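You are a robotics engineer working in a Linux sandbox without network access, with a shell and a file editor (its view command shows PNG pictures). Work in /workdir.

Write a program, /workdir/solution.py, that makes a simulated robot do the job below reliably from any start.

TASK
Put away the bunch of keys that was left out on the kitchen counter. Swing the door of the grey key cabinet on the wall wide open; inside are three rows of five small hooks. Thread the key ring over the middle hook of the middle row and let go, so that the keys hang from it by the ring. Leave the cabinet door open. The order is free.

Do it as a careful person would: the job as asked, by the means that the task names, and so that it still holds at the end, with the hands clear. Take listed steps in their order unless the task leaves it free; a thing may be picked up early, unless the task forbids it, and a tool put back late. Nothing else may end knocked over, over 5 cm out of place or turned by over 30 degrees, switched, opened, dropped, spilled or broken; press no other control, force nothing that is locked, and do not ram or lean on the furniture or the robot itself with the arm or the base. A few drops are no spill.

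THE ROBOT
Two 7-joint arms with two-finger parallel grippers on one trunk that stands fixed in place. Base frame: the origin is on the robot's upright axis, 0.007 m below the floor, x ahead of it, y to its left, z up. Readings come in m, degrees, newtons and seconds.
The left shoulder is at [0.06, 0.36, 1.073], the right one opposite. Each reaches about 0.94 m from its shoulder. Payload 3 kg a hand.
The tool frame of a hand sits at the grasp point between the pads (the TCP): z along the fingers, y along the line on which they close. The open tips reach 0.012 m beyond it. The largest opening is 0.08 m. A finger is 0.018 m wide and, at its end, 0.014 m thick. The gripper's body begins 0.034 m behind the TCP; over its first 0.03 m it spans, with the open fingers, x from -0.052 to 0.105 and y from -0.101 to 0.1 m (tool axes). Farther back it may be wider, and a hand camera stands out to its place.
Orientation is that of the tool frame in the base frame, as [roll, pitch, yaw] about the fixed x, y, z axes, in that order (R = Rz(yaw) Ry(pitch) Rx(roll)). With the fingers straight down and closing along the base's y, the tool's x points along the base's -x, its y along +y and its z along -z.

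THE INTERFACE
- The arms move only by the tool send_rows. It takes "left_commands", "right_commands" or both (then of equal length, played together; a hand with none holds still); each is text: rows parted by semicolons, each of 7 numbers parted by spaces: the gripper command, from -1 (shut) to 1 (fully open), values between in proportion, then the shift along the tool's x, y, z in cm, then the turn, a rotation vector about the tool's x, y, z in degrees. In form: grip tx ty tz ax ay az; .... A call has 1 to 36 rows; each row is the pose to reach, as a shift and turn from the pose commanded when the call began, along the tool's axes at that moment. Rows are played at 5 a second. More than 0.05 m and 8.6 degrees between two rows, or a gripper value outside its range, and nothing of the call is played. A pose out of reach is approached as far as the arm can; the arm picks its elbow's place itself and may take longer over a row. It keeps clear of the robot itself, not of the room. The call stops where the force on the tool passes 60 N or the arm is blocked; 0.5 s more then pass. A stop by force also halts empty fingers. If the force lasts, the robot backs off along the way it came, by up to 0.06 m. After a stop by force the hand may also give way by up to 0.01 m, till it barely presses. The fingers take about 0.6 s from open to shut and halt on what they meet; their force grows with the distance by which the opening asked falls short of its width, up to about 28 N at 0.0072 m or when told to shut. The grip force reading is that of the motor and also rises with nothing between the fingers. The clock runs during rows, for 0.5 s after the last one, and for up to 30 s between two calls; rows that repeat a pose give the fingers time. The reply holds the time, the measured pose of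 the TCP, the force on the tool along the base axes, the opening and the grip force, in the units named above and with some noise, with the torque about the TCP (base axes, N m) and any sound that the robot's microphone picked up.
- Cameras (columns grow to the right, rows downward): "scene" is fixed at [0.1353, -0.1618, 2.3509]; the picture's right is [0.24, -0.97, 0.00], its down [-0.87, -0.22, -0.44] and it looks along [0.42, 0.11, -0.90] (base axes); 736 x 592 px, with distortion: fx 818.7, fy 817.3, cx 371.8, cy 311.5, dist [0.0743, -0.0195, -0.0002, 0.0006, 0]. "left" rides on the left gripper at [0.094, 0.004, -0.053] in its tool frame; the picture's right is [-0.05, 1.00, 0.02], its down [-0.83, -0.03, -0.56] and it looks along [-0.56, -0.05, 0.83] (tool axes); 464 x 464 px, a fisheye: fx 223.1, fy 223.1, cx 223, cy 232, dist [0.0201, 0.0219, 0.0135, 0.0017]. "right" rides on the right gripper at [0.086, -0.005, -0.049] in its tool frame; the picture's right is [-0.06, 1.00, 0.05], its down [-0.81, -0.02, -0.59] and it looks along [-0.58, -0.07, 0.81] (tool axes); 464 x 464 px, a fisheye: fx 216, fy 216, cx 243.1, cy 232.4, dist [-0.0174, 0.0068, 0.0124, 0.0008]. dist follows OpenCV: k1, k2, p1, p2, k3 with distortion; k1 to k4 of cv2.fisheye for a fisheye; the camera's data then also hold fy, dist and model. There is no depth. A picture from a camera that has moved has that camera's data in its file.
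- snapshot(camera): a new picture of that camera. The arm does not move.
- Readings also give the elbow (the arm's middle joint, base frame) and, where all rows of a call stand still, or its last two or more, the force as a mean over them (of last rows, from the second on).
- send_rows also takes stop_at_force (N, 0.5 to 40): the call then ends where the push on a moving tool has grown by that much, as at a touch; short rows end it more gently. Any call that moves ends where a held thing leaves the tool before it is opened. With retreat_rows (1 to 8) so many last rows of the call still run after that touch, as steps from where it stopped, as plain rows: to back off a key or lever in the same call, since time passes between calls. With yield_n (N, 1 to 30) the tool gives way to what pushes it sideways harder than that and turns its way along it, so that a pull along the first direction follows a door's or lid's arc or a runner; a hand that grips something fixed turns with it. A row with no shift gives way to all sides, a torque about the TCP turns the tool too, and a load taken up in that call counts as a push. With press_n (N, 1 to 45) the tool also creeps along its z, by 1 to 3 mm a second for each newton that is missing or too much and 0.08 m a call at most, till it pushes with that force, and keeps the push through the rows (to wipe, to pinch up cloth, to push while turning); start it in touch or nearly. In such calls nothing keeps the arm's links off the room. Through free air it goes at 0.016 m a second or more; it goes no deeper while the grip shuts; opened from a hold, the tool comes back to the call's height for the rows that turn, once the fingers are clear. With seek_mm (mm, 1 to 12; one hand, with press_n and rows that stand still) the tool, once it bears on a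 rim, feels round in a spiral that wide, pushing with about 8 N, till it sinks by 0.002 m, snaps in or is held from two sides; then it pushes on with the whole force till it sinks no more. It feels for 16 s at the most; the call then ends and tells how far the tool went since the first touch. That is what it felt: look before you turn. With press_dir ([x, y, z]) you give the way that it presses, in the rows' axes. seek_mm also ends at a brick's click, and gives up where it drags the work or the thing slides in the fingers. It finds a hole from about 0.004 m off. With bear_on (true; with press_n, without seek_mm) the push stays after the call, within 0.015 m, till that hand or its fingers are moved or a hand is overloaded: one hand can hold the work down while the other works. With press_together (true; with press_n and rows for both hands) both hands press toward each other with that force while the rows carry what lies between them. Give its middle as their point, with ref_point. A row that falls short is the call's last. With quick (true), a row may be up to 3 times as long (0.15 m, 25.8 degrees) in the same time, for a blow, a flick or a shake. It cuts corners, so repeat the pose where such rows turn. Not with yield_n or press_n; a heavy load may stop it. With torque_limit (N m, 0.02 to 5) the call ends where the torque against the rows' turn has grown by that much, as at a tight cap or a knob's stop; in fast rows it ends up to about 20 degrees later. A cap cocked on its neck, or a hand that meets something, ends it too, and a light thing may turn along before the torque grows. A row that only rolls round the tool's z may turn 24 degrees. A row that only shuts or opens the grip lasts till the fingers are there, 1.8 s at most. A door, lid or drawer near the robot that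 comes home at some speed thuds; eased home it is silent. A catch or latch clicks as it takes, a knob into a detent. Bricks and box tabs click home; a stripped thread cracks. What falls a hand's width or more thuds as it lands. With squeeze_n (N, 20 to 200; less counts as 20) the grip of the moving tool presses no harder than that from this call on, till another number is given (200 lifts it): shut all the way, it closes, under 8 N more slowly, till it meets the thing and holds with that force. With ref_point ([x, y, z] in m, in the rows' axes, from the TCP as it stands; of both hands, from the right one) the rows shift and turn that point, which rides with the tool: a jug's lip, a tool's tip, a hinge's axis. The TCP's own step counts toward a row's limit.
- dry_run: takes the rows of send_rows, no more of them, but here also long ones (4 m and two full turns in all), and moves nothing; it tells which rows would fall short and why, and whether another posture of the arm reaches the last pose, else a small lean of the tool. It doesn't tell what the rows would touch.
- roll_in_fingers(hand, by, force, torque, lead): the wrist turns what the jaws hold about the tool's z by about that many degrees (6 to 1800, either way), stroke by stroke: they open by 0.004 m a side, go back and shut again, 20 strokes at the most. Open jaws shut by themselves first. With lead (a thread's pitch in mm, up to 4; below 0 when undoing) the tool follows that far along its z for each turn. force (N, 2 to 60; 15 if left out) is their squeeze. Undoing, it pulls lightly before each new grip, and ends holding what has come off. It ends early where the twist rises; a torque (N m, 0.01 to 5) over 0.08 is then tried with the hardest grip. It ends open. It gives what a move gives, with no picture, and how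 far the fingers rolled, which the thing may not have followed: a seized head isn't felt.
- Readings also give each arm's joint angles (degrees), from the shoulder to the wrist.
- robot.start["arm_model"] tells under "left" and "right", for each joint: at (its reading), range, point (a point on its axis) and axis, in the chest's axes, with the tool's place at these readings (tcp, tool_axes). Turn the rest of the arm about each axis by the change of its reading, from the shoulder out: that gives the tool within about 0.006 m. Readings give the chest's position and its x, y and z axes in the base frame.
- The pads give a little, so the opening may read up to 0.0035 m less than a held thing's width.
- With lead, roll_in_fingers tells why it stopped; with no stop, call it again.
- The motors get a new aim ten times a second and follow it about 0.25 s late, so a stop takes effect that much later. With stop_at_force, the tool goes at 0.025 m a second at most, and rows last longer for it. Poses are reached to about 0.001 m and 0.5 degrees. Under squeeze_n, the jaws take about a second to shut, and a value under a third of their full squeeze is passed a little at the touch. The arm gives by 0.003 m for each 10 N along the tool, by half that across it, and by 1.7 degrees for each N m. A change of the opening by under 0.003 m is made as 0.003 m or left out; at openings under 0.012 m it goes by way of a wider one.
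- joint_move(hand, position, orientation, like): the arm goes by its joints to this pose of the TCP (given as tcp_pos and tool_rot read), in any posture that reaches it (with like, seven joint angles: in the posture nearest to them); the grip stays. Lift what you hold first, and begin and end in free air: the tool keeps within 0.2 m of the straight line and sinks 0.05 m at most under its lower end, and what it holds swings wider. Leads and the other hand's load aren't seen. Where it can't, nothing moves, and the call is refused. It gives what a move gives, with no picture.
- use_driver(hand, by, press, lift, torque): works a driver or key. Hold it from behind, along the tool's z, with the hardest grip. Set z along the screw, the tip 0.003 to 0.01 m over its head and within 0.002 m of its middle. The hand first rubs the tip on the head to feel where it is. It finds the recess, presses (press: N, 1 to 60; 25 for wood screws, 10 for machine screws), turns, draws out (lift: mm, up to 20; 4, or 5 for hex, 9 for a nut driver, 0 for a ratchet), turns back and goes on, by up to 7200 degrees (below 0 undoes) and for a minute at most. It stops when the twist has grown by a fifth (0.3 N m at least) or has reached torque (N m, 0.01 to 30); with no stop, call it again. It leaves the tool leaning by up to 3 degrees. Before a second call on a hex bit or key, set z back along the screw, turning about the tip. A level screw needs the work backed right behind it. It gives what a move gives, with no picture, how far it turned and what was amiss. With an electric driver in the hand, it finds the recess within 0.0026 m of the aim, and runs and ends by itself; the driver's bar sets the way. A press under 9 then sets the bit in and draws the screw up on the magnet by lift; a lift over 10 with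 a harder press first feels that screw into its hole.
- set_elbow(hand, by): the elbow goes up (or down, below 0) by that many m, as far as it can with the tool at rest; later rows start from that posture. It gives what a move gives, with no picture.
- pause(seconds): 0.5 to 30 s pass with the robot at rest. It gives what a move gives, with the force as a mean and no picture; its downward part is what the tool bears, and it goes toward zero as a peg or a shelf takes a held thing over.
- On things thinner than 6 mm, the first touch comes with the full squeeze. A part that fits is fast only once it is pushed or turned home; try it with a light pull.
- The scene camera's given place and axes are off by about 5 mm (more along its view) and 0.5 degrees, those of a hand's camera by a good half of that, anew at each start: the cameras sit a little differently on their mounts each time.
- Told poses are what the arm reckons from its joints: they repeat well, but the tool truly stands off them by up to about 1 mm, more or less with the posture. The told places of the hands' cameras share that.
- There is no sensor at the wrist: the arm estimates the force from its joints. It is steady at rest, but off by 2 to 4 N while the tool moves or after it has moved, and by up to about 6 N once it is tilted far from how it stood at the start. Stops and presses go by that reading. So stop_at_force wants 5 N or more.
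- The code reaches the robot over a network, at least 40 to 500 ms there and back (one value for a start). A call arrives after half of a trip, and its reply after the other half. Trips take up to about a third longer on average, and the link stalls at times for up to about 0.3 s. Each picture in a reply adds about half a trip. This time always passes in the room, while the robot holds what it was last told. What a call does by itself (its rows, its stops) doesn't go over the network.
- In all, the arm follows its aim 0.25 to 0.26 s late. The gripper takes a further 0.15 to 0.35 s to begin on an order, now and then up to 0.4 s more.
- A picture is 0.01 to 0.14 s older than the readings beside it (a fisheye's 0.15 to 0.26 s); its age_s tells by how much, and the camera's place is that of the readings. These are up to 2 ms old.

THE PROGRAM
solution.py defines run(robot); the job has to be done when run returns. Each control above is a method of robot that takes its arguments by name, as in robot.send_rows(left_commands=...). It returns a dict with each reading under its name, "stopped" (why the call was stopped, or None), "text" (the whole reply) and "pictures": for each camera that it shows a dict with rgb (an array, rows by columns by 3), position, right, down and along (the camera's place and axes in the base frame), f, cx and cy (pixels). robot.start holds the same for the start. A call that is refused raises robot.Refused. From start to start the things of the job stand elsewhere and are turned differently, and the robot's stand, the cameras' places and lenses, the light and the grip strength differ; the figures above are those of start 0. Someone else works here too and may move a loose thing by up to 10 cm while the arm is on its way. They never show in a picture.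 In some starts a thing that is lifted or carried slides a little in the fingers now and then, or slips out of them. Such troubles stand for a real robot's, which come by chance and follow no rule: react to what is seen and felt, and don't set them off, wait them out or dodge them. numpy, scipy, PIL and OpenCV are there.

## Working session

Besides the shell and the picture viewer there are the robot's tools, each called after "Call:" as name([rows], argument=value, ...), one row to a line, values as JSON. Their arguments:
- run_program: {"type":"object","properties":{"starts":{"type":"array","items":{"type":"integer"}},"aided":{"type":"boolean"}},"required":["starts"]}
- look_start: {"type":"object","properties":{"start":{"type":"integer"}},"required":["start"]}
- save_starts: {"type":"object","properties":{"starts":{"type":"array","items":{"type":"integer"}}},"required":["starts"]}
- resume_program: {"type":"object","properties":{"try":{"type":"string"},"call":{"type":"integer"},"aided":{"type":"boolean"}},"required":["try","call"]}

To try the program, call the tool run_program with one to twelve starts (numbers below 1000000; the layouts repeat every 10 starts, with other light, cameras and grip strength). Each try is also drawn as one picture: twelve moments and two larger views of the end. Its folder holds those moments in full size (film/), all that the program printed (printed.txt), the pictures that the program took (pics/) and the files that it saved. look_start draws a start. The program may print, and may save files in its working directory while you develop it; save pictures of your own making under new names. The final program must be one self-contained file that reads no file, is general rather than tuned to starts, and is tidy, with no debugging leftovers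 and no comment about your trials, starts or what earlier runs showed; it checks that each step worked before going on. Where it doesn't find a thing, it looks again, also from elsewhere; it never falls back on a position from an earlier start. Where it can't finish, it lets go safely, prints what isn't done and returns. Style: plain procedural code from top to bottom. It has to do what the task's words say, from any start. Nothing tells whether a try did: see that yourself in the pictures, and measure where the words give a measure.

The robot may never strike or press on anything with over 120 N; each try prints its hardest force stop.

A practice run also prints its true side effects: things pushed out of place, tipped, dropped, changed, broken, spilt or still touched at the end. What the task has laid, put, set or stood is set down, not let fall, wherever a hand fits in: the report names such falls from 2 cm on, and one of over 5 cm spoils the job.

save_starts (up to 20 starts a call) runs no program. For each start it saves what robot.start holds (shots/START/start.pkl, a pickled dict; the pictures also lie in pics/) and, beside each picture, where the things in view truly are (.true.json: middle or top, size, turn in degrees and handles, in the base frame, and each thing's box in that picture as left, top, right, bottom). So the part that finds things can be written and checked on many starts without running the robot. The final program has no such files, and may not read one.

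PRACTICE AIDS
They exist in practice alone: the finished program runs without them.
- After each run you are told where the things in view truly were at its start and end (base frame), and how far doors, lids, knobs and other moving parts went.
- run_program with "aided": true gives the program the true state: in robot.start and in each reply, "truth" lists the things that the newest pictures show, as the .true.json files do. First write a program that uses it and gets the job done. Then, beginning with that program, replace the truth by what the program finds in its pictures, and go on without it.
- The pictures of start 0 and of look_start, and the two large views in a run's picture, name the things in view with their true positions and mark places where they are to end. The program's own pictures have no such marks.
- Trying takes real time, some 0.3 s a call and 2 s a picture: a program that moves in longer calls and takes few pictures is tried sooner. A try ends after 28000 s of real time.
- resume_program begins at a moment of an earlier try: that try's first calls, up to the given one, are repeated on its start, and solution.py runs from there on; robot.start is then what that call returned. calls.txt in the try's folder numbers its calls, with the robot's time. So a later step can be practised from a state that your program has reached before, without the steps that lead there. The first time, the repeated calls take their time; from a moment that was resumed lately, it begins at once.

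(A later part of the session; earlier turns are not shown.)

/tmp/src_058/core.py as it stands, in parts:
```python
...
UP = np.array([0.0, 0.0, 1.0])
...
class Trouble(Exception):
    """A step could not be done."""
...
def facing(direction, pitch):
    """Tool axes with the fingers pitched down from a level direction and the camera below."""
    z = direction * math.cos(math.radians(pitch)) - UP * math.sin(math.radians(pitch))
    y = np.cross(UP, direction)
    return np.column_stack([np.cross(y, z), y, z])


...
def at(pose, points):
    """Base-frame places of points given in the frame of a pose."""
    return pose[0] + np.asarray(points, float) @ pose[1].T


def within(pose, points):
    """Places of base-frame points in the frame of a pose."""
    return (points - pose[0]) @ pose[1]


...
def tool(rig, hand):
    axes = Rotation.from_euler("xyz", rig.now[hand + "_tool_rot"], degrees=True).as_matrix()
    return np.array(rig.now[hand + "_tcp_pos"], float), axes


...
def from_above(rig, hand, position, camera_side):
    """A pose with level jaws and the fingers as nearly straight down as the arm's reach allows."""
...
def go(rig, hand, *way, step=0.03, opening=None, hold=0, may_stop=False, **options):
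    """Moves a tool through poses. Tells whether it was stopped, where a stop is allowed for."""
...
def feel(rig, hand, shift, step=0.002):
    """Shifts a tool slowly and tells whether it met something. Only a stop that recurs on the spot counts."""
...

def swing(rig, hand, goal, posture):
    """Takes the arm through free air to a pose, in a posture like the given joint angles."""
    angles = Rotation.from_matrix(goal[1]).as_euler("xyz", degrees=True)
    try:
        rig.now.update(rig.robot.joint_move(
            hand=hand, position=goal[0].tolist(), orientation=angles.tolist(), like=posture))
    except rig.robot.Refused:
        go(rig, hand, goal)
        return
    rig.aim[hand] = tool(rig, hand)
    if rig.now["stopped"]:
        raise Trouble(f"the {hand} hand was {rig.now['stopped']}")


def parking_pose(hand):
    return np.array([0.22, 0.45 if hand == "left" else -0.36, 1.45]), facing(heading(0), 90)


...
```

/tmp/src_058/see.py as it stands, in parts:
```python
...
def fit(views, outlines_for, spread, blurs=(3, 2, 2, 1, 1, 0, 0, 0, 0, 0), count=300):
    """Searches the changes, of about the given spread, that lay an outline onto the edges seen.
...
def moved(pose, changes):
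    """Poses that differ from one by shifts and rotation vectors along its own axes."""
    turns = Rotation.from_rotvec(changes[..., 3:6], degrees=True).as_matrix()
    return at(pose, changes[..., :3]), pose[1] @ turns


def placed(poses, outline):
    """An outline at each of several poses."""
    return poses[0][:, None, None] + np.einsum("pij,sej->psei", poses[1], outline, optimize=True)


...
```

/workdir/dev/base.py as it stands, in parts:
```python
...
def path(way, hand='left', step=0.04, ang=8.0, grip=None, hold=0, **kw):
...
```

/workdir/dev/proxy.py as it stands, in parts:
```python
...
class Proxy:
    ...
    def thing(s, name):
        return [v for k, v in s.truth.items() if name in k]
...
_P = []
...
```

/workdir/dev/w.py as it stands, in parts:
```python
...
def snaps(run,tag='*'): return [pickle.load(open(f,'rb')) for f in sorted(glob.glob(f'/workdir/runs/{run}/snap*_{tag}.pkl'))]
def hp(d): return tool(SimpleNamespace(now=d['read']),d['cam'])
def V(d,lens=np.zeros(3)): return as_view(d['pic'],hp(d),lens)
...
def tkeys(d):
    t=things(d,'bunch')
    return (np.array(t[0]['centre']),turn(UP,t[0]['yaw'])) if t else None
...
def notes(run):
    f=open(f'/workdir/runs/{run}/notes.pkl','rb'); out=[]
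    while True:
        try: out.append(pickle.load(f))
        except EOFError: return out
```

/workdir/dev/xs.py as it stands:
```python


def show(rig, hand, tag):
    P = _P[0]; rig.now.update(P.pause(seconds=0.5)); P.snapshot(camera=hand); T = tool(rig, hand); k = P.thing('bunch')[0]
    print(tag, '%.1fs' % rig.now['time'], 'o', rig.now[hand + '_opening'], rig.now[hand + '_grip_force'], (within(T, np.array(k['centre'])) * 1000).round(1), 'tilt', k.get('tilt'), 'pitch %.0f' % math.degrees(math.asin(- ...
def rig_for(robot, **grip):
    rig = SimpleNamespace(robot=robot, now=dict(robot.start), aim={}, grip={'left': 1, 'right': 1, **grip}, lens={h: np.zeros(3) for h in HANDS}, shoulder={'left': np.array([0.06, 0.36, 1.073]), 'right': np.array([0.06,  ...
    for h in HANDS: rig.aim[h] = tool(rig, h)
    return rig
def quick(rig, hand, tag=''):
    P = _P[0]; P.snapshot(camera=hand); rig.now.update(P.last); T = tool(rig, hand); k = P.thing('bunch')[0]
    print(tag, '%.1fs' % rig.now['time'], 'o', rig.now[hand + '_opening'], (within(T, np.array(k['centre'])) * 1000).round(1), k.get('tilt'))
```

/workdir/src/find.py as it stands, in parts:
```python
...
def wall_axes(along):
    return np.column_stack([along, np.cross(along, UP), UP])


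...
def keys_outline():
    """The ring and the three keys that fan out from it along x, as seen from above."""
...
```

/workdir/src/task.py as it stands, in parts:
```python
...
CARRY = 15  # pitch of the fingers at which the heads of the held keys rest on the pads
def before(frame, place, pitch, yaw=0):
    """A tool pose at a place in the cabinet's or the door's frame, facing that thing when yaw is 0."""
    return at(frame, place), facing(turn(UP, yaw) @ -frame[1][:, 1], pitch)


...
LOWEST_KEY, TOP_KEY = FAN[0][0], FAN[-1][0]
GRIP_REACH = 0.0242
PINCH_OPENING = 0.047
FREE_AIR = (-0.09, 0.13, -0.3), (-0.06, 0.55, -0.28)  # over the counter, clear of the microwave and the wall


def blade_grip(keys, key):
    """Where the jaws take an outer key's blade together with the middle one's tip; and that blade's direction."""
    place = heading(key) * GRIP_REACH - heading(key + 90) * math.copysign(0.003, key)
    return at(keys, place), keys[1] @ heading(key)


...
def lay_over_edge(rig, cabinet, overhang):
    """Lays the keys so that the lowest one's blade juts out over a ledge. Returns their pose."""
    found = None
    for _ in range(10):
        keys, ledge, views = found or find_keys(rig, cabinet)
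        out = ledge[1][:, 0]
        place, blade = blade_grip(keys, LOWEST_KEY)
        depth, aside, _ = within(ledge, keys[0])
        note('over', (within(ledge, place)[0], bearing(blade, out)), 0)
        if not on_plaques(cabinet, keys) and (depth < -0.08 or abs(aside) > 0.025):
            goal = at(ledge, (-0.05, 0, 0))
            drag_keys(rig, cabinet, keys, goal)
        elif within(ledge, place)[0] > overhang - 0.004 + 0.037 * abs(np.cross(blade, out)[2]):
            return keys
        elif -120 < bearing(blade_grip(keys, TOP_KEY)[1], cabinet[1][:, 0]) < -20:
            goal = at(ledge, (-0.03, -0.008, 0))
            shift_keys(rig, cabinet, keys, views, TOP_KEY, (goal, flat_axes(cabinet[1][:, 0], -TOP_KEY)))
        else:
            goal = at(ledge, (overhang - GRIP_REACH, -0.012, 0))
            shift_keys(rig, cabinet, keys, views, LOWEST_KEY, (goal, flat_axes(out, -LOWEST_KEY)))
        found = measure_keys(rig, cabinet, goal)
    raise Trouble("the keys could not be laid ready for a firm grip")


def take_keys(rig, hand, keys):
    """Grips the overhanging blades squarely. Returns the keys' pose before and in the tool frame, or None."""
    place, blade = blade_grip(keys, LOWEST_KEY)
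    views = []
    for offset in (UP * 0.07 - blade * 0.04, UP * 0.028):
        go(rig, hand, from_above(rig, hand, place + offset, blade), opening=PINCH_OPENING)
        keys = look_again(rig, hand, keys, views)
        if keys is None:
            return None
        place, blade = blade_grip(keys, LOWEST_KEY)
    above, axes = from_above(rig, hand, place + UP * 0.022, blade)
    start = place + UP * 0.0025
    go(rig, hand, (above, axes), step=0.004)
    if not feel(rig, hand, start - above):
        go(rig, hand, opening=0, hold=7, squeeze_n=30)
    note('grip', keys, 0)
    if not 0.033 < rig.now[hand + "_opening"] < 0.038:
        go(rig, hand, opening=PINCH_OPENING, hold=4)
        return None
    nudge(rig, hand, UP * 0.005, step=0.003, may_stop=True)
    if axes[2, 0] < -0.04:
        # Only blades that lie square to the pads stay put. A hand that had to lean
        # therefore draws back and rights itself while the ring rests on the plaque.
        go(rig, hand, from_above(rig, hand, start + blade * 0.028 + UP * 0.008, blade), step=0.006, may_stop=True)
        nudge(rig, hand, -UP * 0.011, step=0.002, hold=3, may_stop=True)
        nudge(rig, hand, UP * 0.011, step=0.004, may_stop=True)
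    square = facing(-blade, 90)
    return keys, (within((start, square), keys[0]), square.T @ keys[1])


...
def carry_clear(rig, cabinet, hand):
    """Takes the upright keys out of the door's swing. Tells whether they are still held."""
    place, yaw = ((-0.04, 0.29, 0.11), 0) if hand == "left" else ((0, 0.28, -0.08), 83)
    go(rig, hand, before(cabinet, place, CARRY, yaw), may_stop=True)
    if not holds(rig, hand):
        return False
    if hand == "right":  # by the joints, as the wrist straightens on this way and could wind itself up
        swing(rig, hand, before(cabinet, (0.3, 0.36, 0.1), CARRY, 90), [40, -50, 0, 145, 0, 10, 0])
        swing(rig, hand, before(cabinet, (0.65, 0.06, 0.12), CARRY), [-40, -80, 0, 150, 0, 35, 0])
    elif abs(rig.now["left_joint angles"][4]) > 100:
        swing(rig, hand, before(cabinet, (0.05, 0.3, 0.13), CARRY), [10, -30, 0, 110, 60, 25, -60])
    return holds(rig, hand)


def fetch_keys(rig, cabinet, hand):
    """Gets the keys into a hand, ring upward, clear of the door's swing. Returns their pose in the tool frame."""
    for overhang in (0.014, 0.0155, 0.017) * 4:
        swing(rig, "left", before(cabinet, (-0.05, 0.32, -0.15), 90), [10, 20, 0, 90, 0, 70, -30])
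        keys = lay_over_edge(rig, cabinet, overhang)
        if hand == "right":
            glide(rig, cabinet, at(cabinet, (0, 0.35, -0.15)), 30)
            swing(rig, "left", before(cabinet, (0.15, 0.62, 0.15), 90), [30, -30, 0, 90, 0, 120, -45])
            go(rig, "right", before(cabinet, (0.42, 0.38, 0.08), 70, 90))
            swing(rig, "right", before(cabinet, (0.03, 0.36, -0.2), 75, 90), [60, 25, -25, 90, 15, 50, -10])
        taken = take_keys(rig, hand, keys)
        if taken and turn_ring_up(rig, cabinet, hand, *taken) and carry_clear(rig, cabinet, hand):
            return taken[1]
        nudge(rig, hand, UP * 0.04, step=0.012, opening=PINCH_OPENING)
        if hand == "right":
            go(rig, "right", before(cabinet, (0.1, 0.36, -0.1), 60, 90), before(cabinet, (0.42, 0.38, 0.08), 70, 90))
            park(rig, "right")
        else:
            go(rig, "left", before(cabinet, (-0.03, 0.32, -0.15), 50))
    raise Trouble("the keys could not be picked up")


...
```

View /workdir/runs/061_start109/film.png

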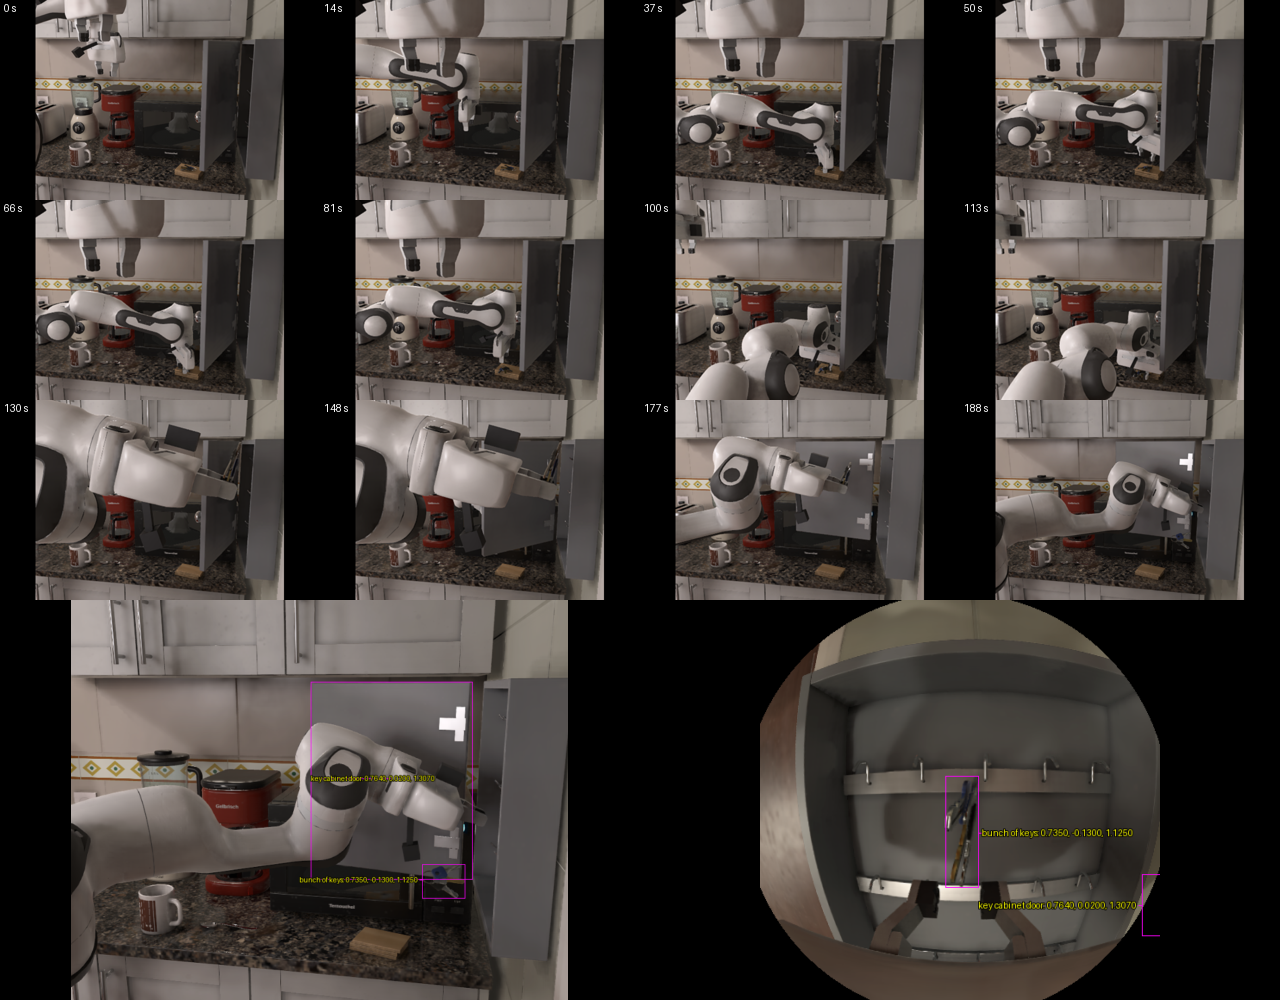

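```bash
cd /workdir && sed -n '/^4[4-9] /,/^75 /p' runs/061_start109/log.txt | cut -c1-230; echo; sed -n '/^59 /,/^66 /p' runs/061_start100/log.txt | cut -c1-230;  sed -n '/^59 /,/^66 /p' runs/042_start49/log.txt | cut -c1-230; grep -h "# grip" runs/04[0-5]*/log.txt runs/05[5-7]*/log.txt | awk '{printf "%s ", $7}'
```

```text
44 send_rows fetch_keys/lay_over_edge/shift_keys left t 75.1 p [0.7747, 0.0766, 0.9548] F [0.7, 0.1, 0.2] o 0.0474 0.0 q [26, 49, -7, 61, 6, 70, 43]  
45 send_rows fetch_keys/lay_over_edge/shift_keys left t 76.1 p [0.7744, 0.0766, 0.9846] F [1.4, -0.1, -0.2] o 0.0474 0.1 q [26, 48, -7, 59, 6, 73, 43]  
46 send_rows fetch_keys/lay_over_edge/measure_keys/glide left t 77.5 p [0.7807, 0.0756, 1.0144] F [0.6, -1.7, 1.5] o 0.0474 0.0 q [23, 50, -4, 52, 3, 79, 21]  
48 snap 9 fetch_keys/lay_over_edge/measure_keys
49 send_rows fetch_keys/lay_over_edge/measure_keys/glide left t 81.4 p [0.7802, 0.0754, 1.0141] F [1.5, -1.1, 0.4] o 0.0474 0.1 q [19, 50, 5, 52, -4, 79, -36]  
51 snap 10 fetch_keys/lay_over_edge/measure_keys
# keys 0.66 [-0.6,0.1,-1.0] 1
# plaque 0.75 [1.0,0.3,-1.1] 1
# ledge 0.75 [-82.5,165.2,-363.4]
# over 0.00 0.0124 -1.14
52 send_rows fetch_keys/glide left t 87.8 p [0.6084, 0.1563, 1.1551] F [2.2, -0.6, 1.9] o 0.0474 0.0 q [19, 4, 1, 101, 0, 75, 1]  
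53 joint_move fetch_keys left t 89.7 p [0.3188, 0.2628, 1.4569] F [0.8, 0.2, 1.9] o 0.0474 0.0 q [19, -31, 1, 88, 0, 122, -29]  
54 send_rows fetch_keys right t 92.3 p [0.2699, -0.0952, 1.3862] F [0.4, 1.9, 0.5] o 0.0799 0.0 q [48, -43, 3, 116, -1, 88, 10]  
55 joint_move fetch_keys right t 95.0 p [0.5795, 0.1435, 1.1069] F [0.6, -0.3, 0.1] o 0.0799 0.0 q [64, 24, -23, 87, 11, 56, -2]  
56 send_rows fetch_keys/take_keys right t 97.4 p [0.8125, 0.0917, 1.0147] F [-0.7, 1.0, -0.3] o 0.047 0.0 q [41, 61, -22, 43, 18, 52, 3]  
58 snap 11 fetch_keys/take_keys/look_again
# keys 0.61 [-0.7,0.3,-1.2] 1
59 send_rows fetch_keys/take_keys right t 100.1 p [0.7756, 0.0763, 0.9726] F [0.1, 0.2, 0.2] o 0.047 0.0 q [40, 61, -20, 44, 17, 65, 3]  
61 snap 12 fetch_keys/take_keys/look_again
# keys 0.43 [-0.7,0.5,-1.2] 1
62 send_rows fetch_keys/take_keys right t 102.7 p [0.7751, 0.0762, 0.9654] F [0.0, -0.6, 0.0] o 0.047 0.1 q [41, 60, -20, 46, 17, 63, 3]  
63 send_rows fetch_keys/take_keys/feel right t 105.7 p [0.7756, 0.0764, 0.9502] F [0.8, 0.2, 4.5] o 0.047 0.1 q [41, 60, -20, 48, 17, 60, 2]  
64 send_rows fetch_keys/take_keys right t 108.1 p [0.7756, 0.0764, 0.9503] F [1.0, -0.3, 5.0] o 0.0355 25.2 q [41, 61, -19, 47, 17, 61, 2]  
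# grip 0.00 o 0.0355 dz 6.5
65 send_rows fetch_keys/take_keys right t 109.1 p [0.7753, 0.0761, 0.9507] F [2.1, 1.2, 0.6] o 0.0355 25.5 q [41, 61, -19, 46, 17, 62, 3]  
66 send_rows fetch_keys/take_keys right t 110.7 p [0.7498, 0.0656, 0.9538] F [1.5, 0.7, -0.2] o 0.0355 25.1 q [40, 60, -19, 45, 16, 72, 3]  
67 send_rows fetch_keys/take_keys right t 113.1 p [0.7494, 0.0652, 0.9435] F [-0.9, 1.0, 3.4] o 0.0355 24.5 q [42, 60, -22, 48, 20, 70, 2]  
68 send_rows fetch_keys/take_keys right t 114.3 p [0.749, 0.0651, 0.9536] F [0.0, 1.6, -1.7] o 0.0355 25.0 q [42, 60, -22, 46, 19, 72, 2]  
69 send_rows fetch_keys/turn_ring_up right t 116.3 p [0.8075, 0.0898, 0.9631] F [1.6, 0.4, -1.7] o 0.0355 24.7 q [42, 63, -22, 46, 20, 50, 2]  
70 send_rows fetch_keys/turn_ring_up right t 118.8 p [0.8075, 0.0895, 1.0734] F [3.2, 0.5, -1.8] o 0.0352 23.7 q [15, 54, 32, 76, 19, -24, -42]  
72 snap 13 fetch_keys/turn_ring_up
# held 0.52 [-19.2,3.3,3.0][180.   0. -26.] o 0.0352 err [4.5,1.5,-1.4]
73 send_rows fetch_keys/carry_clear right t 122.5 p [0.6545, 0.1024, 1.2268] F [3.1, 0.0, -2.0] o 0.0352 24.3 q [22, 20, 29, 102, 46, -24, -49]  
74 send_rows fetch_keys/carry_clear right t 125.7 p [0.3748, -0.0333, 1.4067] F [1.2, -0.2, -0.9] o 0.0352 24.2 q [33, -45, 12, 143, 12, 6, -4]  
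75 send_rows fetch_keys/carry_clear right t 129.7 p [0.3065, -0.4889, 1.4273] F [-1.3, 1.0, -1.9] o 0.0348 22.9 q [-43, -79, 11, 152, -9, 34, 21]  

59 send_rows fetch_keys/take_keys right t 97.5 p [0.7044, 0.1509, 0.9725] F [-0.1, 1.9, 0.9] o 0.047 0.1 q [46, 58, -17, 47, 15, 68, -5]  
61 snap 12 fetch_keys/take_keys/look_again
# keys 0.52 [-0.6,-0.6,-1.2] -0
62 send_rows fetch_keys/take_keys right t 100.1 p [0.7035, 0.1514, 0.9661] F [0.1, 1.6, 1.5] o 0.047 0.0 q [46, 60, -16, 44, 15, 70, -5]  
63 send_rows fetch_keys/take_keys/feel right t 103.0 p [0.7039, 0.1508, 0.946] F [-0.9, 1.8, 1.8] o 0.047 0.1 q [46, 60, -16, 46, 15, 67, -5]  
64 send_rows fetch_keys/take_keys right t 105.8 p [0.7039, 0.1508, 0.946] F [-0.9, 1.8, 1.8] o 0.0354 27.6 q [46, 60, -16, 46, 15, 67, -5]  
# grip 0.00 o 0.0354 dz 2.2
65 send_rows fetch_keys/take_keys right t 106.7 p [0.7039, 0.151, 0.9522] F [-0.7, 1.4, 1.5] o 0.0354 27.3 q [46, 60, -16, 46, 15, 68, -5]  
66 send_rows fetch_keys/take_keys right t 108.4 p [0.6826, 0.1331, 0.9547] F [0.0, 2.5, 0.2] o 0.0354 26.8 q [45, 60, -16, 42, 14, 79, -5]  
59 send_rows fetch_keys/take_keys right t 104.8 p [0.7719, 0.0714, 0.9724] F [-0.3, 1.0, 1.5] o 0.047 0.0 q [41, 59, -20, 47, 17, 64, 1]  
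61 snap 12 fetch_keys/take_keys/look_again
# keys 0.48 [-1.0,0.8,-0.4] -0
62 send_rows fetch_keys/take_keys right t 107.7 p [0.7713, 0.072, 0.9667] F [-0.8, 1.2, 0.9] o 0.047 0.1 q [40, 61, -20, 44, 17, 66, 2]  
63 send_rows fetch_keys/take_keys/feel right t 110.7 p [0.7716, 0.0722, 0.9468] F [-1.0, 0.5, 2.4] o 0.047 0.2 q [40, 61, -19, 46, 17, 64, 1]  
64 send_rows fetch_keys/take_keys right t 113.4 p [0.7716, 0.0722, 0.947] F [-1.1, 0.6, 2.2] o 0.0356 29.3 q [40, 61, -19, 46, 17, 64, 1]  
# grip 0.00 o 0.0356 dz 2.4
65 send_rows fetch_keys/take_keys right t 114.4 p [0.7713, 0.0722, 0.9521] F [-0.6, 0.0, -1.9] o 0.0356 29.7 q [40, 61, -19, 45, 17, 65, 2]  
66 send_rows fetch_keys/take_keys right t 116.0 p [0.7457, 0.0602, 0.9551] F [-0.1, 1.6, -0.4] o 0.0356 29.2 q [40, 60, -19, 44, 16, 75, 2]  
2.6 2.6 21.9 24.8 2.8 2.6 2.4 2.8 2.6 2.6 2.9 2.6 2.1 2.1 2.4 2.4 2.9 2.4 2.2 2.5 2.7 2.6 2.1 2.6 2.4 2.4 2.1 1.9 3.0 2.8 3.0 2.7 2.7 2.7 2.6 2.5 2.2 2.3 2.3 3.2 2.3 2.2 2.4 1.6 2.5 2.8 2.1 2.8 
```

```bash
cd /workdir && cat > dev/x2.py <<'E'
UU=[-0.7514,-0.6598,0]
def true_cabinet(robot, u):
    r = robot.snapshot(camera='scene'); d = _P[0].thing('cabinet door')
    return np.array(d[0]['pivot']), wall_axes(np.array(u))
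def jm(rig, hand, goal, posture):
    angles = Rotation.from_matrix(goal[1]).as_euler("xyz", degrees=True)
    kw = {'like': list(posture)} if posture is not None else {}
    try: rig.now.update(rig.robot.r.joint_move(hand=hand, position=goal[0].tolist(), orientation=angles.tolist(), **kw))
    except rig.robot.Refused as e:
        return False
    rig.aim[hand] = tool(rig, hand)
    return np.round(rig.now[hand + '_joint angles']).astype(int).tolist()
def run(robot):
    rig = rig_for(robot, right=-1)
    cabinet = true_cabinet(robot, UU)
    A = rig.aim['right']; qa = rig.now['right_joint angles']
    for place, yaw, like in (((0.3,0.36,0.1),90,[40,-50,0,145,0,10,0]), ((0.3,0.36,0.1),90,None), ((0.3,0.36,0.1),90,[33,-45,12,143,12,6,-4]), ((0.3,0.36,0.15),90,[40,-50,0,135,0,15,0]),
                             ((0.3,0.36,0.2),90,[40,-50,0,130,0,20,0]), ((0.35,0.32,0.18),80,[30,-55,0,135,0,25,0]), ((0.25,0.33,0.18),83,[40,-40,0,130,0,20,0])):
        r = jm(rig, 'right', before(cabinet, place, CARRY, yaw), like)
        print(place, yaw, like, r, r and jm(rig, 'right', A, qa))
E
dev/mk dev/xs.py dev/x2.py
```

```text
1032 solution.py
```

Call:
resume_program(try="runs/061_start109", call=73, aided=true)

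```text
start 109: the program ran to its end; ended at 128 s after 9 calls; force stops 0; side effects: house keys is still touched; picture: runs/062_start109/film.png
truly, at the start (base frame, m): key cabinet door middle [0.706, -0.167, 1.307], turned to 20.4 degrees (shut 0.0, open 105.0); bunch of keys middle [0.818, 0.086, 0.945], turned 118.0 degrees
truly, at the end (base frame, m): key cabinet door middle [0.706, -0.167, 1.307], turned to 20.4 degrees (shut 0.0, open 105.0); bunch of keys middle [0.661, 0.109, 1.248], turned -86.0 degrees; microwave door middle [0.864, 0.245, 1.068], turned to 0.0 degrees (shut 0.0, open 100.0); blank pine plaque middle [0.827, 0.08, 0.937], turned -65.0 degrees; blank pine plaque middle [0.824, 0.085, 0.929], turned -66.0 degrees; blank pine plaque middle [0.823, 0.085, 0.921], turned 114.0 degrees; microwave time dial middle [1.005, 0.043, 1.074], turned to -0.0 degrees (shut 0.0, open 330.0); teaspoon middle [0.612, 0.377, 0.924], turned 138.0 degrees; microwave stop button middle [0.997, 0.066, 0.966], slid to -0.0 (shut 0.0, open 0.002)
truly, parts that move: key cabinet door turns from 0 (shut) to 105 (open) degrees: 20.4 at the start, 20.4 to 20.4 on the way, 20.4 at the end; microwave door turns from 0 (shut) to 100 (open) degrees: 0 at the start, 0 to 0 on the way, 0 at the end; microwave time dial turns from 0 (shut) to 330 (open) degrees: -0 at the start, -0 to -0 on the way, -0 at the end; microwave stop button slides from 0 (shut) to 2 (open) mm: -0 at the start, -0 to -0 on the way, -0 at the end; coffee machine switch turns from -7 (shut) to 7 (open) degrees: -7 at the start, -7 to -7 on the way, -7 at the end; microwave start button slides from 0 (shut) to 2 (open) mm: -0 at the start, -0 to -0 on the way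, -0 at the end; microwave turntable turns from 0 (shut) to 90 (open) degrees: 0 at the start, 0 to 0 on the way, 0 at the end; right counter cupboard door turns from 0 (shut) to 94 (open) degrees: 0 at the start, 0 to 0 on the way, 0 at the end
(0.3, 0.36, 0.1) 90 [40, -50, 0, 145, 0, 10, 0] False False
(0.3, 0.36, 0.1) 90 None [22, -46, 22, 140, 45, 11, -30] [23, 20, 27, 103, 44, -24, -47]
(0.3, 0.36, 0.1) 90 [33, -45, 12, 143, 12, 6, -4] False False
(0.3, 0.36, 0.15) 90 [40, -50, 0, 135, 0, 15, 0] False False
(0.3, 0.36, 0.2) 90 [40, -50, 0, 130, 0, 20, 0] False False
(0.35, 0.32, 0.18) 80 [30, -55, 0, 135, 0, 25, 0] False False
(0.25, 0.33, 0.18) 83 [40, -40, 0, 130, 0, 20, 0] False False
cpu 0
```

```bash
cd /workdir && python - <<'E'
s=open('dev/x2.py').read()
s=s[:s.index('def run')]+'''def run(robot):
    rig = rig_for(robot, right=-1)
    cabinet = true_cabinet(robot, UU)
    A = rig.aim['right']; qa = rig.now['right_joint angles']
    B = before(cabinet, (0.3,0.36,0.1), CARRY, 90); D = before(cabinet, (0.65,0.06,0.12), CARRY, 0)
    for like in ([22,-46,22,140,45,11,-30],[26,-46,18,141,35,9,-22],[30,-45,15,142,22,8,-12],[45,-45,0,143,-15,6,15]):
        r = jm(rig, 'right', B, like); print(like, r, r and jm(rig, 'right', A, qa))
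    qb = jm(rig, 'right', B, None); print(qb)
    for like in (None, [-34,-76,9,150,-22,35,31], [-20,-76,0,150,-40,40,40], [-50,-80,15,150,0,30,10]):
        r = jm(rig, 'right', D, like); print(like, r, r and jm(rig, 'right', B, qb))
    print(robot.r.dry_run(right_commands='-1 0 0 1 0 0 0')['text'])
'''
open('dev/x2.py','w').write(s)
E
dev/mk dev/xs.py dev/x2.py
```

```text
1035 solution.py
```

Call:
resume_program(try="runs/061_start109", call=73, aided=true)

```text
start 109: the program ran to its end; ended at 136 s after 13 calls; force stops 0; side effects: house keys is still touched; picture: runs/063_start109/film.png
truly, at the start (base frame, m): key cabinet door middle [0.706, -0.167, 1.307], turned to 20.4 degrees (shut 0.0, open 105.0); bunch of keys middle [0.818, 0.086, 0.945], turned 118.0 degrees
truly, at the end (base frame, m): key cabinet door middle [0.706, -0.167, 1.307], turned to 20.4 degrees (shut 0.0, open 105.0); bunch of keys middle [0.387, -0.028, 1.428], turned -74.0 degrees
truly, parts that move: key cabinet door turns from 0 (shut) to 105 (open) degrees: 20.4 at the start, 20.4 to 20.4 on the way, 20.4 at the end; microwave door turns from 0 (shut) to 100 (open) degrees: 0 at the start, 0 to 0 on the way, 0 at the end; microwave time dial turns from 0 (shut) to 330 (open) degrees: -0 at the start, -0 to -0 on the way, -0 at the end; microwave stop button slides from 0 (shut) to 2 (open) mm: -0 at the start, -0 to -0 on the way, -0 at the end
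[22, -46, 22, 140, 45, 11, -30] [21, -47, 23, 140, 46, 11, -31] [23, 20, 27, 103, 44, -24, -46]
[26, -46, 18, 141, 35, 9, -22] [27, -45, 18, 141, 34, 8, -22] [24, 20, 26, 103, 44, -24, -46]
[30, -45, 15, 142, 22, 8, -12] False False
[45, -45, 0, 143, -15, 6, 15] False False
[22, -46, 22, 140, 44, 10, -29]
None False False
[-34, -76, 9, 150, -22, 35, 31] False False
[-20, -76, 0, 150, -40, 40, 40] False False
[-50, -80, 15, 150, 0, 30, 10] False False
every row is in reach
cpu 0
```

```bash
cd /workdir && grep -H REFUSED runs/*/printed.txt | cut -c1-140; python - <<'E'
exec(open('dev/w.py').read())
import re,os
for r in sorted(glob.glob('runs/04[12]_*')+glob.glob('runs/05[5-7]_*')+glob.glob('runs/061_*')):
    r=os.path.basename(r); L=open(f'runs/{r}/log.txt').read()
    S=[d for d in snaps(r,'look_again') if 'take_keys' in d['tag']]
    lean=[round(math.degrees(math.asin(-hp(d)[1][2,0]))) for d in S[1::2]]
    ov=[];last=None;F=[]
    for l in L.split('\n'):
        if l.startswith('# over'): last=l.split()[3:]
        if 'take_keys/feel' in l: f=re.search(r'F \[.*?, .*?, (.*?)\]',l).group(1)
        if l.startswith('# grip'): ov.append((*last,l.split()[-1],f))
    print(r,lean,ov, re.findall(r'# held (\S+ \[.*?\]).*?(err \S+)',L)[-2:])
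E
```

```text
runs/014_start3/printed.txt:REFUSED it found no way there; nothing moved
runs/014_start3/printed.txt:    print('REFUSED', e); r = move(p, R, hand=h)
runs/017_start10/printed.txt:REFUSED it found no way there; nothing moved
runs/017_start12/printed.txt:REFUSED it found no way there; nothing moved
runs/021_start8/printed.txt:REFUSED  joint_move it found no way there; nothing moved
runs/041_start37/printed.txt:REFUSED fetch_keys joint_move it found no way there; nothing moved
runs/061_start100/printed.txt:REFUSED fetch_keys/carry_clear joint_move it found no way there; nothing moved
runs/061_start104/printed.txt:REFUSED fetch_keys/carry_clear joint_move it found no way there; nothing moved
runs/061_start109/printed.txt:REFUSED fetch_keys/carry_clear joint_move it found no way there; nothing moved
runs/061_start109/printed.txt:REFUSED fetch_keys/carry_clear joint_move it found no way there; nothing moved
041_start37 [0] [('0.0146', '1.26', '2.4', '1.0')] [('0.70 [-25.5,2.2,2.5]', 'err [-1.4,0.4,0.7]'), ('0.67 [-25.7,2.8,2.8]', 'err [-1.6,0.6,1.7]')]
041_start38 [0] [('0.0110', '-0.97', '2.8', '0.9')] [('0.66 [-25.4,2.0,3.0]', 'err [0.1,-1.6,1.3]'), ('0.68 [-24.4,2.6,2.5]', 'err [0.8,-1.5,0.4]')]
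042_start40 [8] [('0.0131', '0.28', '2.6', '-0.1')] [('0.43 [-24.5,3.5,3.4]', 'err [0.2,2.8,0.8]'), ('0.57 [-24.9,3.2,2.8]', 'err [1.8,1.6,-1.0]')]
042_start41 [0] [('0.0158', '2.59', '2.6', '2.1')] [('0.69 [-25.7,2.6,2.9]', 'err [-0.7,0.2,0.6]'), ('0.63 [-20.9,2.2,2.9]', 'err [-0.3,-0.3,1.1]')]
042_start42 [0] [('0.0124', '1.62', '2.9', '0.0')] [('0.64 [-23.9,2.5,2.6]', 'err [0.5,1.1,-0.9]'), ('0.59 [-23.9,2.5,2.9]', 'err [1.3,-0.1,0.3]')]
042_start43 [0] [('0.0158', '-0.79', '2.6', '0.6')] [('0.57 [-24.8,2.2,2.5]', 'err [1.2,-0.2,0.1]'), ('0.51 [-25.0,2.9,2.6]', 'err [-0.9,0.0,0.1]')]
042_start44 [0] [('0.0122', '0.06', '2.1', '0.2')] [('0.51 [-26.2,2.7,2.7]', 'err [-0.6,0.4,0.5]'), ('0.65 [-26.2,2.4,2.6]', 'err [-1.5,-0.2,0.2]')]
042_start45 [0] [('0.0136', '0.33', '2.1', '-0.2')] [('0.52 [-20.3,1.5,2.5]', 'err [0.9,-1.9,-0.2]'), ('0.56 [-22.1,1.8,2.8]', 'err [0.5,1.2,2.1]')]
042_start46 [0] [('0.0131', '0.76', '2.4', '-0.3')] [('0.64 [-25.1,2.1,2.8]', 'err [0.3,-0.3,0.0]'), ('0.50 [-25.2,2.3,2.9]', 'err [-0.3,-0.3,0.4]')]
042_start47 [0] [('0.0130', '1.38', '2.4', '3.1')] [('0.53 [-21.6,2.8,2.6]', 'err [-0.1,2.3,0.2]'), ('0.60 [-21.5,2.5,2.9]', 'err [-1.0,2.7,1.0]')]
042_start48 [0] [('0.0141', '1.87', '2.9', '-0.7')] [('0.65 [-24.2,3.1,2.6]', 'err [0.5,-0.2,-0.6]'), ('0.67 [-24.6,2.9,2.9]', 'err [0.3,-0.2,-1.0]')]
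042_start49 [12] [('0.0154', '-0.07', '2.4', '2.4')] [('0.55 [-22.7,1.9,3.3]', 'err [1.0,-0.1,-0.2]'), ('0.60 [-23.8,2.2,3.8]', 'err [0.3,0.5,-0.1]')]
055_start71 [0, 0] [('0.0135', '0.61', '1.9', '0.7'), ('0.0121', '-0.97', '3.0', '0.5')] [('0.68 [-24.4,2.3,2.9]', 'err [1.0,-0.1,-0.7]')]
055_start72 [0, 0] [('0.0115', '2.30', '2.8', '1.2'), ('0.0149', '-0.27', '3.0', '0.1')] [('0.58 [-25.3,3.3,2.9]', 'err [-0.7,0.3,0.2]')]
055_start75 [0, 0] [('0.0145', '-0.64', '2.7', '-0.4'), ('0.0177', '3.42', '2.7', '-0.9')] [('0.59 [-23.9,2.7,2.3]', 'err [-0.0,-0.1,0.4]')]
055_start77 [0, 0] [('0.0127', '-1.32', '2.7', '0.7'), ('0.0135', '-0.19', '2.6', '0.9')] [('0.64 [-25.0,2.3,2.6]', 'err [-0.7,-0.2,0.0]')]
055_start78 [0, 0] [('0.0158', '2.67', '2.5', '-1.2'), ('0.0171', '4.23', '2.2', '0.3')] [('0.64 [-25.8,2.4,2.6]', 'err [-0.7,0.7,0.2]')]
056_start70 [8] [('0.0129', '1.40', '2.3', '1.5')] []
056_start73 [0, 0] [('0.0127', '1.92', '2.3', '0.2'), ('0.0154', '-0.14', '3.2', '0.2')] [('0.62 [-22.6,1.5,2.5]', 'err [1.3,-0.1,-0.2]')]
056_start74 [0, 0] [('0.0118', '1.01', '2.3', '-0.2'), ('0.0143', '-0.35', '2.2', '-0.2')] [('0.63 [-25.8,2.4,2.3]', 'err [0.0,-2.1,0.9]')]
056_start76 [0, 0] [('0.0140', '0.60', '2.4', '-0.4'), ('0.0157', '2.17', '1.6', '2.5')] [('0.65 [-27.2,2.4,2.3]', 'err [-2.3,-0.4,0.9]')]
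057_start81 [0, 0] [('0.0124', '1.36', '2.5', '1.4'), ('0.0155', '1.18', '2.8', '1.2')] [('0.56 [-25.1,2.2,2.6]', 'err [-1.0,-1.3,0.4]'), ('0.58 [-25.3,2.7,2.7]', 'err [-0.4,-1.2,0.4]')]
057_start84 [0, 0] [('0.0150', '3.27', '2.1', '1.5'), ('0.0151', '1.72', '2.8', '0.9')] [('0.53 [-23.0,2.2,3.0]', 'err [1.7,0.1,-0.3]'), ('0.56 [-23.6,2.3,2.9]', 'err [1.5,0.4,-0.6]')]
061_start100 [9] [('0.0148', '3.51', '2.2', '1.8')] [('0.54 [-26.1,2.8,2.7]', 'err [-1.3,0.3,1.1]'), ('0.68 [-25.4,2.1,2.7]', 'err [-1.2,0.2,1.0]')]
061_start104 [0] [('0.0140', '1.85', '2.6', '-1.7')] [('0.57 [-24.4,3.0,2.6]', 'err [-0.4,0.7,-0.8]'), ('0.71 [-24.1,2.7,2.6]', 'err [0.6,1.3,-0.8]')]
061_start109 [13] [('0.0124', '-1.14', '6.5', '4.5')] [('0.52 [-19.2,3.3,3.0]', 'err [4.5,1.5,-1.4]')]
```

```bash
cd /workdir && cat > dev/e16.py <<'E'
exec(open('dev/w.py').read())
import os
from multiprocessing import Pool
exec(open('src/task.py').read())
def nominal():
    keys=(np.zeros(3),np.eye(3)); place,blade=blade_grip(keys,LOWEST_KEY); sq=facing(-blade,90); st=place+UP*0.0025
    return within((st,sq),keys[0]),sq.T
def free(view,held,spread):
    outline = at(held, keys_outline())
    change, score = fit([view], lambda changes: placed(moved(view.hand, changes), outline), np.array(spread))
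    return change*[1000,1000,1000,1,1,1],score
def job(r):
    out=[]
    for d in snaps(r):
        if d['tag'].endswith('turn_ring_up') and d['read'][d['cam']+'_opening']>0.03:
            L={'right':0,'left':1}; N=[n[2] for n in notes(r) if n[1]=='lens']
            if len(N)<2: continue
            v=V(d,N[L[d['cam']]])
            c0,s0=free(v,nominal(),[0.003,0.001,0.0003,2,2,1.5]); c1,s1=free(v,nominal(),[0.003,0.001,0.003,3,6,1.5])
            k=tkeys(d)
            out.append('%s %s %.2f | %s %.2f | true %s o %.4f'%(r,c0.round(1),s0,c1.round(1),s1,(1000*(within(hp(d),k[0])-nominal()[0])).round(1) if k else '',d['read'][d['cam']+'_opening']))
    return out
R=[os.path.basename(r) for r in sorted(glob.glob('runs/04[125]_*')+glob.glob('runs/05[5-7]_*')+glob.glob('runs/061_*'))]
with Pool(8) as p:
    for o in p.map(job,R):
        for l in o: print(l)
E
OMP_NUM_THREADS=1 python dev/e16.py
```

```text
041_start37 [-1.3 -0.5  0.1 -0.3 -0.1  0.7] 0.70 | [-2.1 -0.4  0.7  0.  -0.8  1. ] 0.73 | true [ 0.1 -1.2 -0.7] o 0.0352
041_start38 [-1.2 -0.5  0.3  0.2  0.4  1.1] 0.66 | [-3.1 -0.5  1.6  0.2 -0.6  1.1] 0.69 | true [-1.3  0.6 -0.8] o 0.0353
042_start40 [-0.4  0.1  0.3  0.5  1.3 -1.1] 0.43 | [-1.6  0.1  2.1  1.2 -0.7 -1.6] 0.44 | true [-0.5 -2.3  0. ] o 0.0357
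042_start41 [-1.6 -0.4  0.2 -0.1  0.4 -0.2] 0.69 | [-2.9 -0.4  1.1 -0.3 -0.2 -0.4] 0.71 | true [-0.9 -0.5 -0.2] o 0.0355
042_start42 [ 0.4 -0.3  0.2  0.5 -0.3  0.5] 0.64 | [-2.1 -0.3  2.   0.8 -1.5 -0.1] 0.67 | true [-0.1 -1.6  1. ] o 0.0357
042_start43 [-0.6 -1.   0.2 -0.  -0.3 -0.5] 0.57 | [-3.5 -0.8  2.   0.6 -1.2 -0.4] 0.60 | true [-1.8 -0.6 -0. ] o 0.0354
042_start44 [-2.  -0.4 -0.1 -0.2  0.7 -0.2] 0.51 | [-3.5  0.1  1.  -0.4 -0.5  0.8] 0.52 | true [-1.3 -0.7 -0.3] o 0.0354
042_start45 [ 4.  -1.   0.   1.  -0.3  1.2] 0.52 | [ 1.  -1.2  2.7  2.7 -2.  -0.1] 0.53 | true [3.  0.3 0.1] o 0.0351
042_start46 [-0.9 -0.9  0.3  0.8 -0.1 -0.1] 0.64 | [-3.6 -0.6  2.   0.5 -1.3  0.2] 0.66 | true [-1.1 -0.6  0.2] o 0.0352
042_start47 [ 2.6  0.   0.1  3.4 -0.3  0.1] 0.53 | [-0.8  0.4  2.4  3.4 -1.4  0.6] 0.53 | true [ 2.6 -2.5 -0. ] o 0.0353
042_start48 [-0.1 -0.6  0.   0.5  0.  -1.8] 0.65 | [-3.  -0.2  1.7 -0.3 -0.6 -1. ] 0.67 | true [-0.5  0.3  0.7] o 0.0355
042_start49 [ 1.4 -1.4  0.2  2.8  0.9 -1. ] 0.55 | [-1.5 -1.   1.8  4.   0.3  0.2] 0.54 | true [ 0.6 -1.   1. ] o 0.0355
045_start61 [-0.7 -0.9  0.2  0.4 -0.4 -0.7] 0.61 | [-3.1 -0.8  1.8  0.4 -1.3 -0.9] 0.62 | true [-0.9 -0.6 -1.1] o 0.0354
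055_start71 [-0.2 -0.6  0.2  0.3  0.6  0.1] 0.68 | [-2.4 -0.4  1.8  0.5 -0.9  0. ] 0.69 | true [-1.2 -0.6  1.2] o 0.0354
055_start72 [-1.1 -0.   0.5  0.8 -0.3 -0.9] 0.58 | [-1.3 -0.   0.5  1.  -0.4 -1. ] 0.59 | true [-0.4  0.   0.2] o 0.0356
055_start75 [ 0.3 -0.6  0.2  0.4 -0.9 -0.6] 0.59 | [-1.3 -0.3  1.2  0.1 -1.7 -0.2] 0.60 | true [ 0.3 -0.3 -0.5] o 0.0352
055_start77 [-0.7 -0.6  0.3  0.1 -0.5  0.4] 0.64 | [-1.7 -0.7  0.9  0.3 -1.1 -0.3] 0.67 | true [-0.1 -0.5  0.1] o 0.0354
055_start78 [-1.6 -0.8  0.2  0.6 -0.3 -0.5] 0.64 | [-3.4 -1.   1.7  0.8 -1.7 -0.9] 0.67 | true [-0.9 -1.3 -0.1] o 0.0358
056_start73 [ 1.6 -1.5  0.3 -0.2 -0.5  0.1] 0.62 | [-2.2 -0.9  2.   0.  -1.1  0.1] 0.65 | true [ 0.2 -1.4  0.2] o 0.0352
056_start74 [-1.6 -0.8 -0.   1.1 -0.6 -0.4] 0.63 | [-4.3 -0.6  1.4  1.1 -1.2 -0.7] 0.63 | true [-1.6  1.5 -1.1] o 0.0344
056_start76 [-3.  -0.7  0.2 -0.3 -1.1 -0.2] 0.65 | [-4.2 -0.4  1.1  0.1 -1.9 -0.1] 0.66 | true [-0.8 -0.3 -1.2] o 0.0353
057_start81 [-0.6 -0.8  0.1  1.  -1.1  0.3] 0.57 | [-1.  -0.7  0.5  1.1 -1.8  0.3] 0.59 | true [-0.6 -0.3 -1. ] o 0.0354
057_start81 [-0.3 -0.5  0.2  0.8 -0.9 -0.2] 0.58 | [-2.6 -0.4  1.4  1.2 -1.4 -0.2] 0.59 | true [-0.5  0.9 -1.3] o 0.0354
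057_start84 [-0.7 -0.6  0.1 -0.7 -0.  -0.9] 0.49 | [-4.6 -0.2  2.2 -0.4 -1.3 -0.2] 0.50 | true [-0.4 -0.8 -0.8] o 0.0353
057_start84 [ 2.4 -1.  -0.2 -1.1 -0.5 -0.7] 0.46 | [-3.2 -0.1  2.5 -1.  -1.6  0.4] 0.50 | true [-1.3 -1.3  0.8] o 0.0353
061_start100 [-2.  -0.5  0.1  0.2  0.2 -0.8] 0.54 | [-0.6 -0.9 -0.1  1.9 -0.9 -1.2] 0.63 | true [-0.6 -0.5 -0.9] o 0.0353
061_start104 [-0.2  0.3  0.4  1.3 -0.8  0.6] 0.57 | [-3.9 -0.4  3.3  0.1 -2.  -0.3] 0.61 | true [ 0.2 -0.7  0.9] o 0.0356
061_start109 [ 5.2  2.2  0.3 -0.2  0.5  4.4] 0.52 | [ 1.3 -1.1  3.7  0.4 -2.9 -0.7] 0.56 | true [ 0.6 -1.2  1.9] o 0.0352
```

```bash
cd /workdir && python - <<'E'
s=open('src/task.py').read()
def rep(a,b):
    global s
    assert s.count(a)==1,a
    s=s.replace(a,b)
rep('''    above, axes = from_above(rig, hand, place + UP * 0.022, blade)
    start = place + UP * 0.0025
    go(rig, hand, (above, axes), step=0.004)
    if not feel(rig, hand, start - above):
''','''    _, axes = from_above(rig, hand, place + UP * 0.022, blade)
    start = place + UP * 0.0025 - blade * (FINGERTIP * axes[:, 2] @ blade)  # leaning tips have to pass the ledge too
    go(rig, hand, (start + UP * 0.02, axes), step=0.004)
    if not feel(rig, hand, -UP * 0.02) and tool(rig, hand)[0][2] < start[2] + 0.0015:
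''')
rep('''PINCH_OPENING = 0.047
''','''PINCH_OPENING = 0.047
FINGERTIP = 0.012
''')
rep("(0.014, 0.0155, 0.017) * 4","(0.015, 0.016, 0.017) * 4")
rep("overhang - 0.004 + 0.037","overhang - 0.0035 + 0.037")
rep('''        swing(rig, hand, before(cabinet, (0.3, 0.36, 0.1), CARRY, 90), [40, -50, 0, 145, 0, 10, 0])
        swing(rig, hand, before(cabinet, (0.65, 0.06, 0.12), CARRY), [-40, -80, 0, 150, 0, 35, 0])
''','''        swing(rig, hand, before(cabinet, (0.3, 0.36, 0.16), CARRY, 90), [30, -45, 15, 135, 25, 20, -15])
        go(rig, hand, before(cabinet, (0.46, 0.2, 0.15), CARRY, 45), before(cabinet, (0.65, 0.06, 0.12), CARRY))
''')
open('src/task.py','w').write(s)
s=open('src/core.py').read()
old=s[s.index('def swing'):s.index('def parking_pose')]
rep(old,'''def swing(rig, hand, goal, posture):
    """Takes the arm through free air to a pose, if it can in a posture like the given joint angles."""
    angles = Rotation.from_matrix(goal[1]).as_euler("xyz", degrees=True).tolist()
    for wish in ({"like": posture}, {}):
        try:
            rig.now.update(rig.robot.joint_move(hand=hand, position=goal[0].tolist(), orientation=angles, **wish))
        except rig.robot.Refused:
            continue
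        rig.aim[hand] = tool(rig, hand)
        if rig.now["stopped"]:
            raise Trouble(f"the {hand} hand was stopped on its way")
        return
    go(rig, hand, goal)


''')
open('src/core.py','w').write(s)
E
dev/mk; dev/ql 041_start37 "fetch_keys(/glide)? left|pull_ajar left|find_keys/glide" | head -20
```

```text
1002 solution.py
6 joint_move pull_ajar left t 14.2 o 0.0801 0.0 q [6,-9,36,110,14,22,-11]  
7 pull_ajar left t 15.0 o 0.0801 0.0 q [6,-9,36,110,14,22,-11]  
10 pull_ajar left t 18.9 o 0.0801 0.1 q [16,17,35,93,-32,20,26]  
13 pull_ajar left t 22.9 o 0.0801 0.1 q [22,26,32,81,-35,24,26]  
14 pull_ajar left t 26.6 o 0.0343 30.4 q [22,26,32,81,-35,24,26]  
15 pull_ajar left t 31.2 o 0.0343 30.2 q [-54,46,105,110,-2,45,-54]  
16 pull_ajar left t 34.1 o 0.0799 0.2 q [-54,45,105,110,-2,45,-53]  
17 pull_ajar left t 35.1 o 0.0799 0.1 q [-63,49,109,113,-4,49,-55]  
18 pull_ajar left t 37.5 o 0.0799 0.1 q [-118,42,153,135,-16,34,-3]  
19 joint_move fetch_keys left t 42.5 o 0.0799 0.1 q [6,2,12,104,0,74,-26]  
20 glide left t 43.5 o 0.0799 0.0 q [6,2,12,104,0,74,-26]  
79 fetch_keys left t 142.4 o 0.0352 27.3 q [-90,40,122,119,-20,11,-13]  
80 fetch_keys left t 144.7 o 0.0352 27.1 q [-101,36,138,124,-22,10,-2]  
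```

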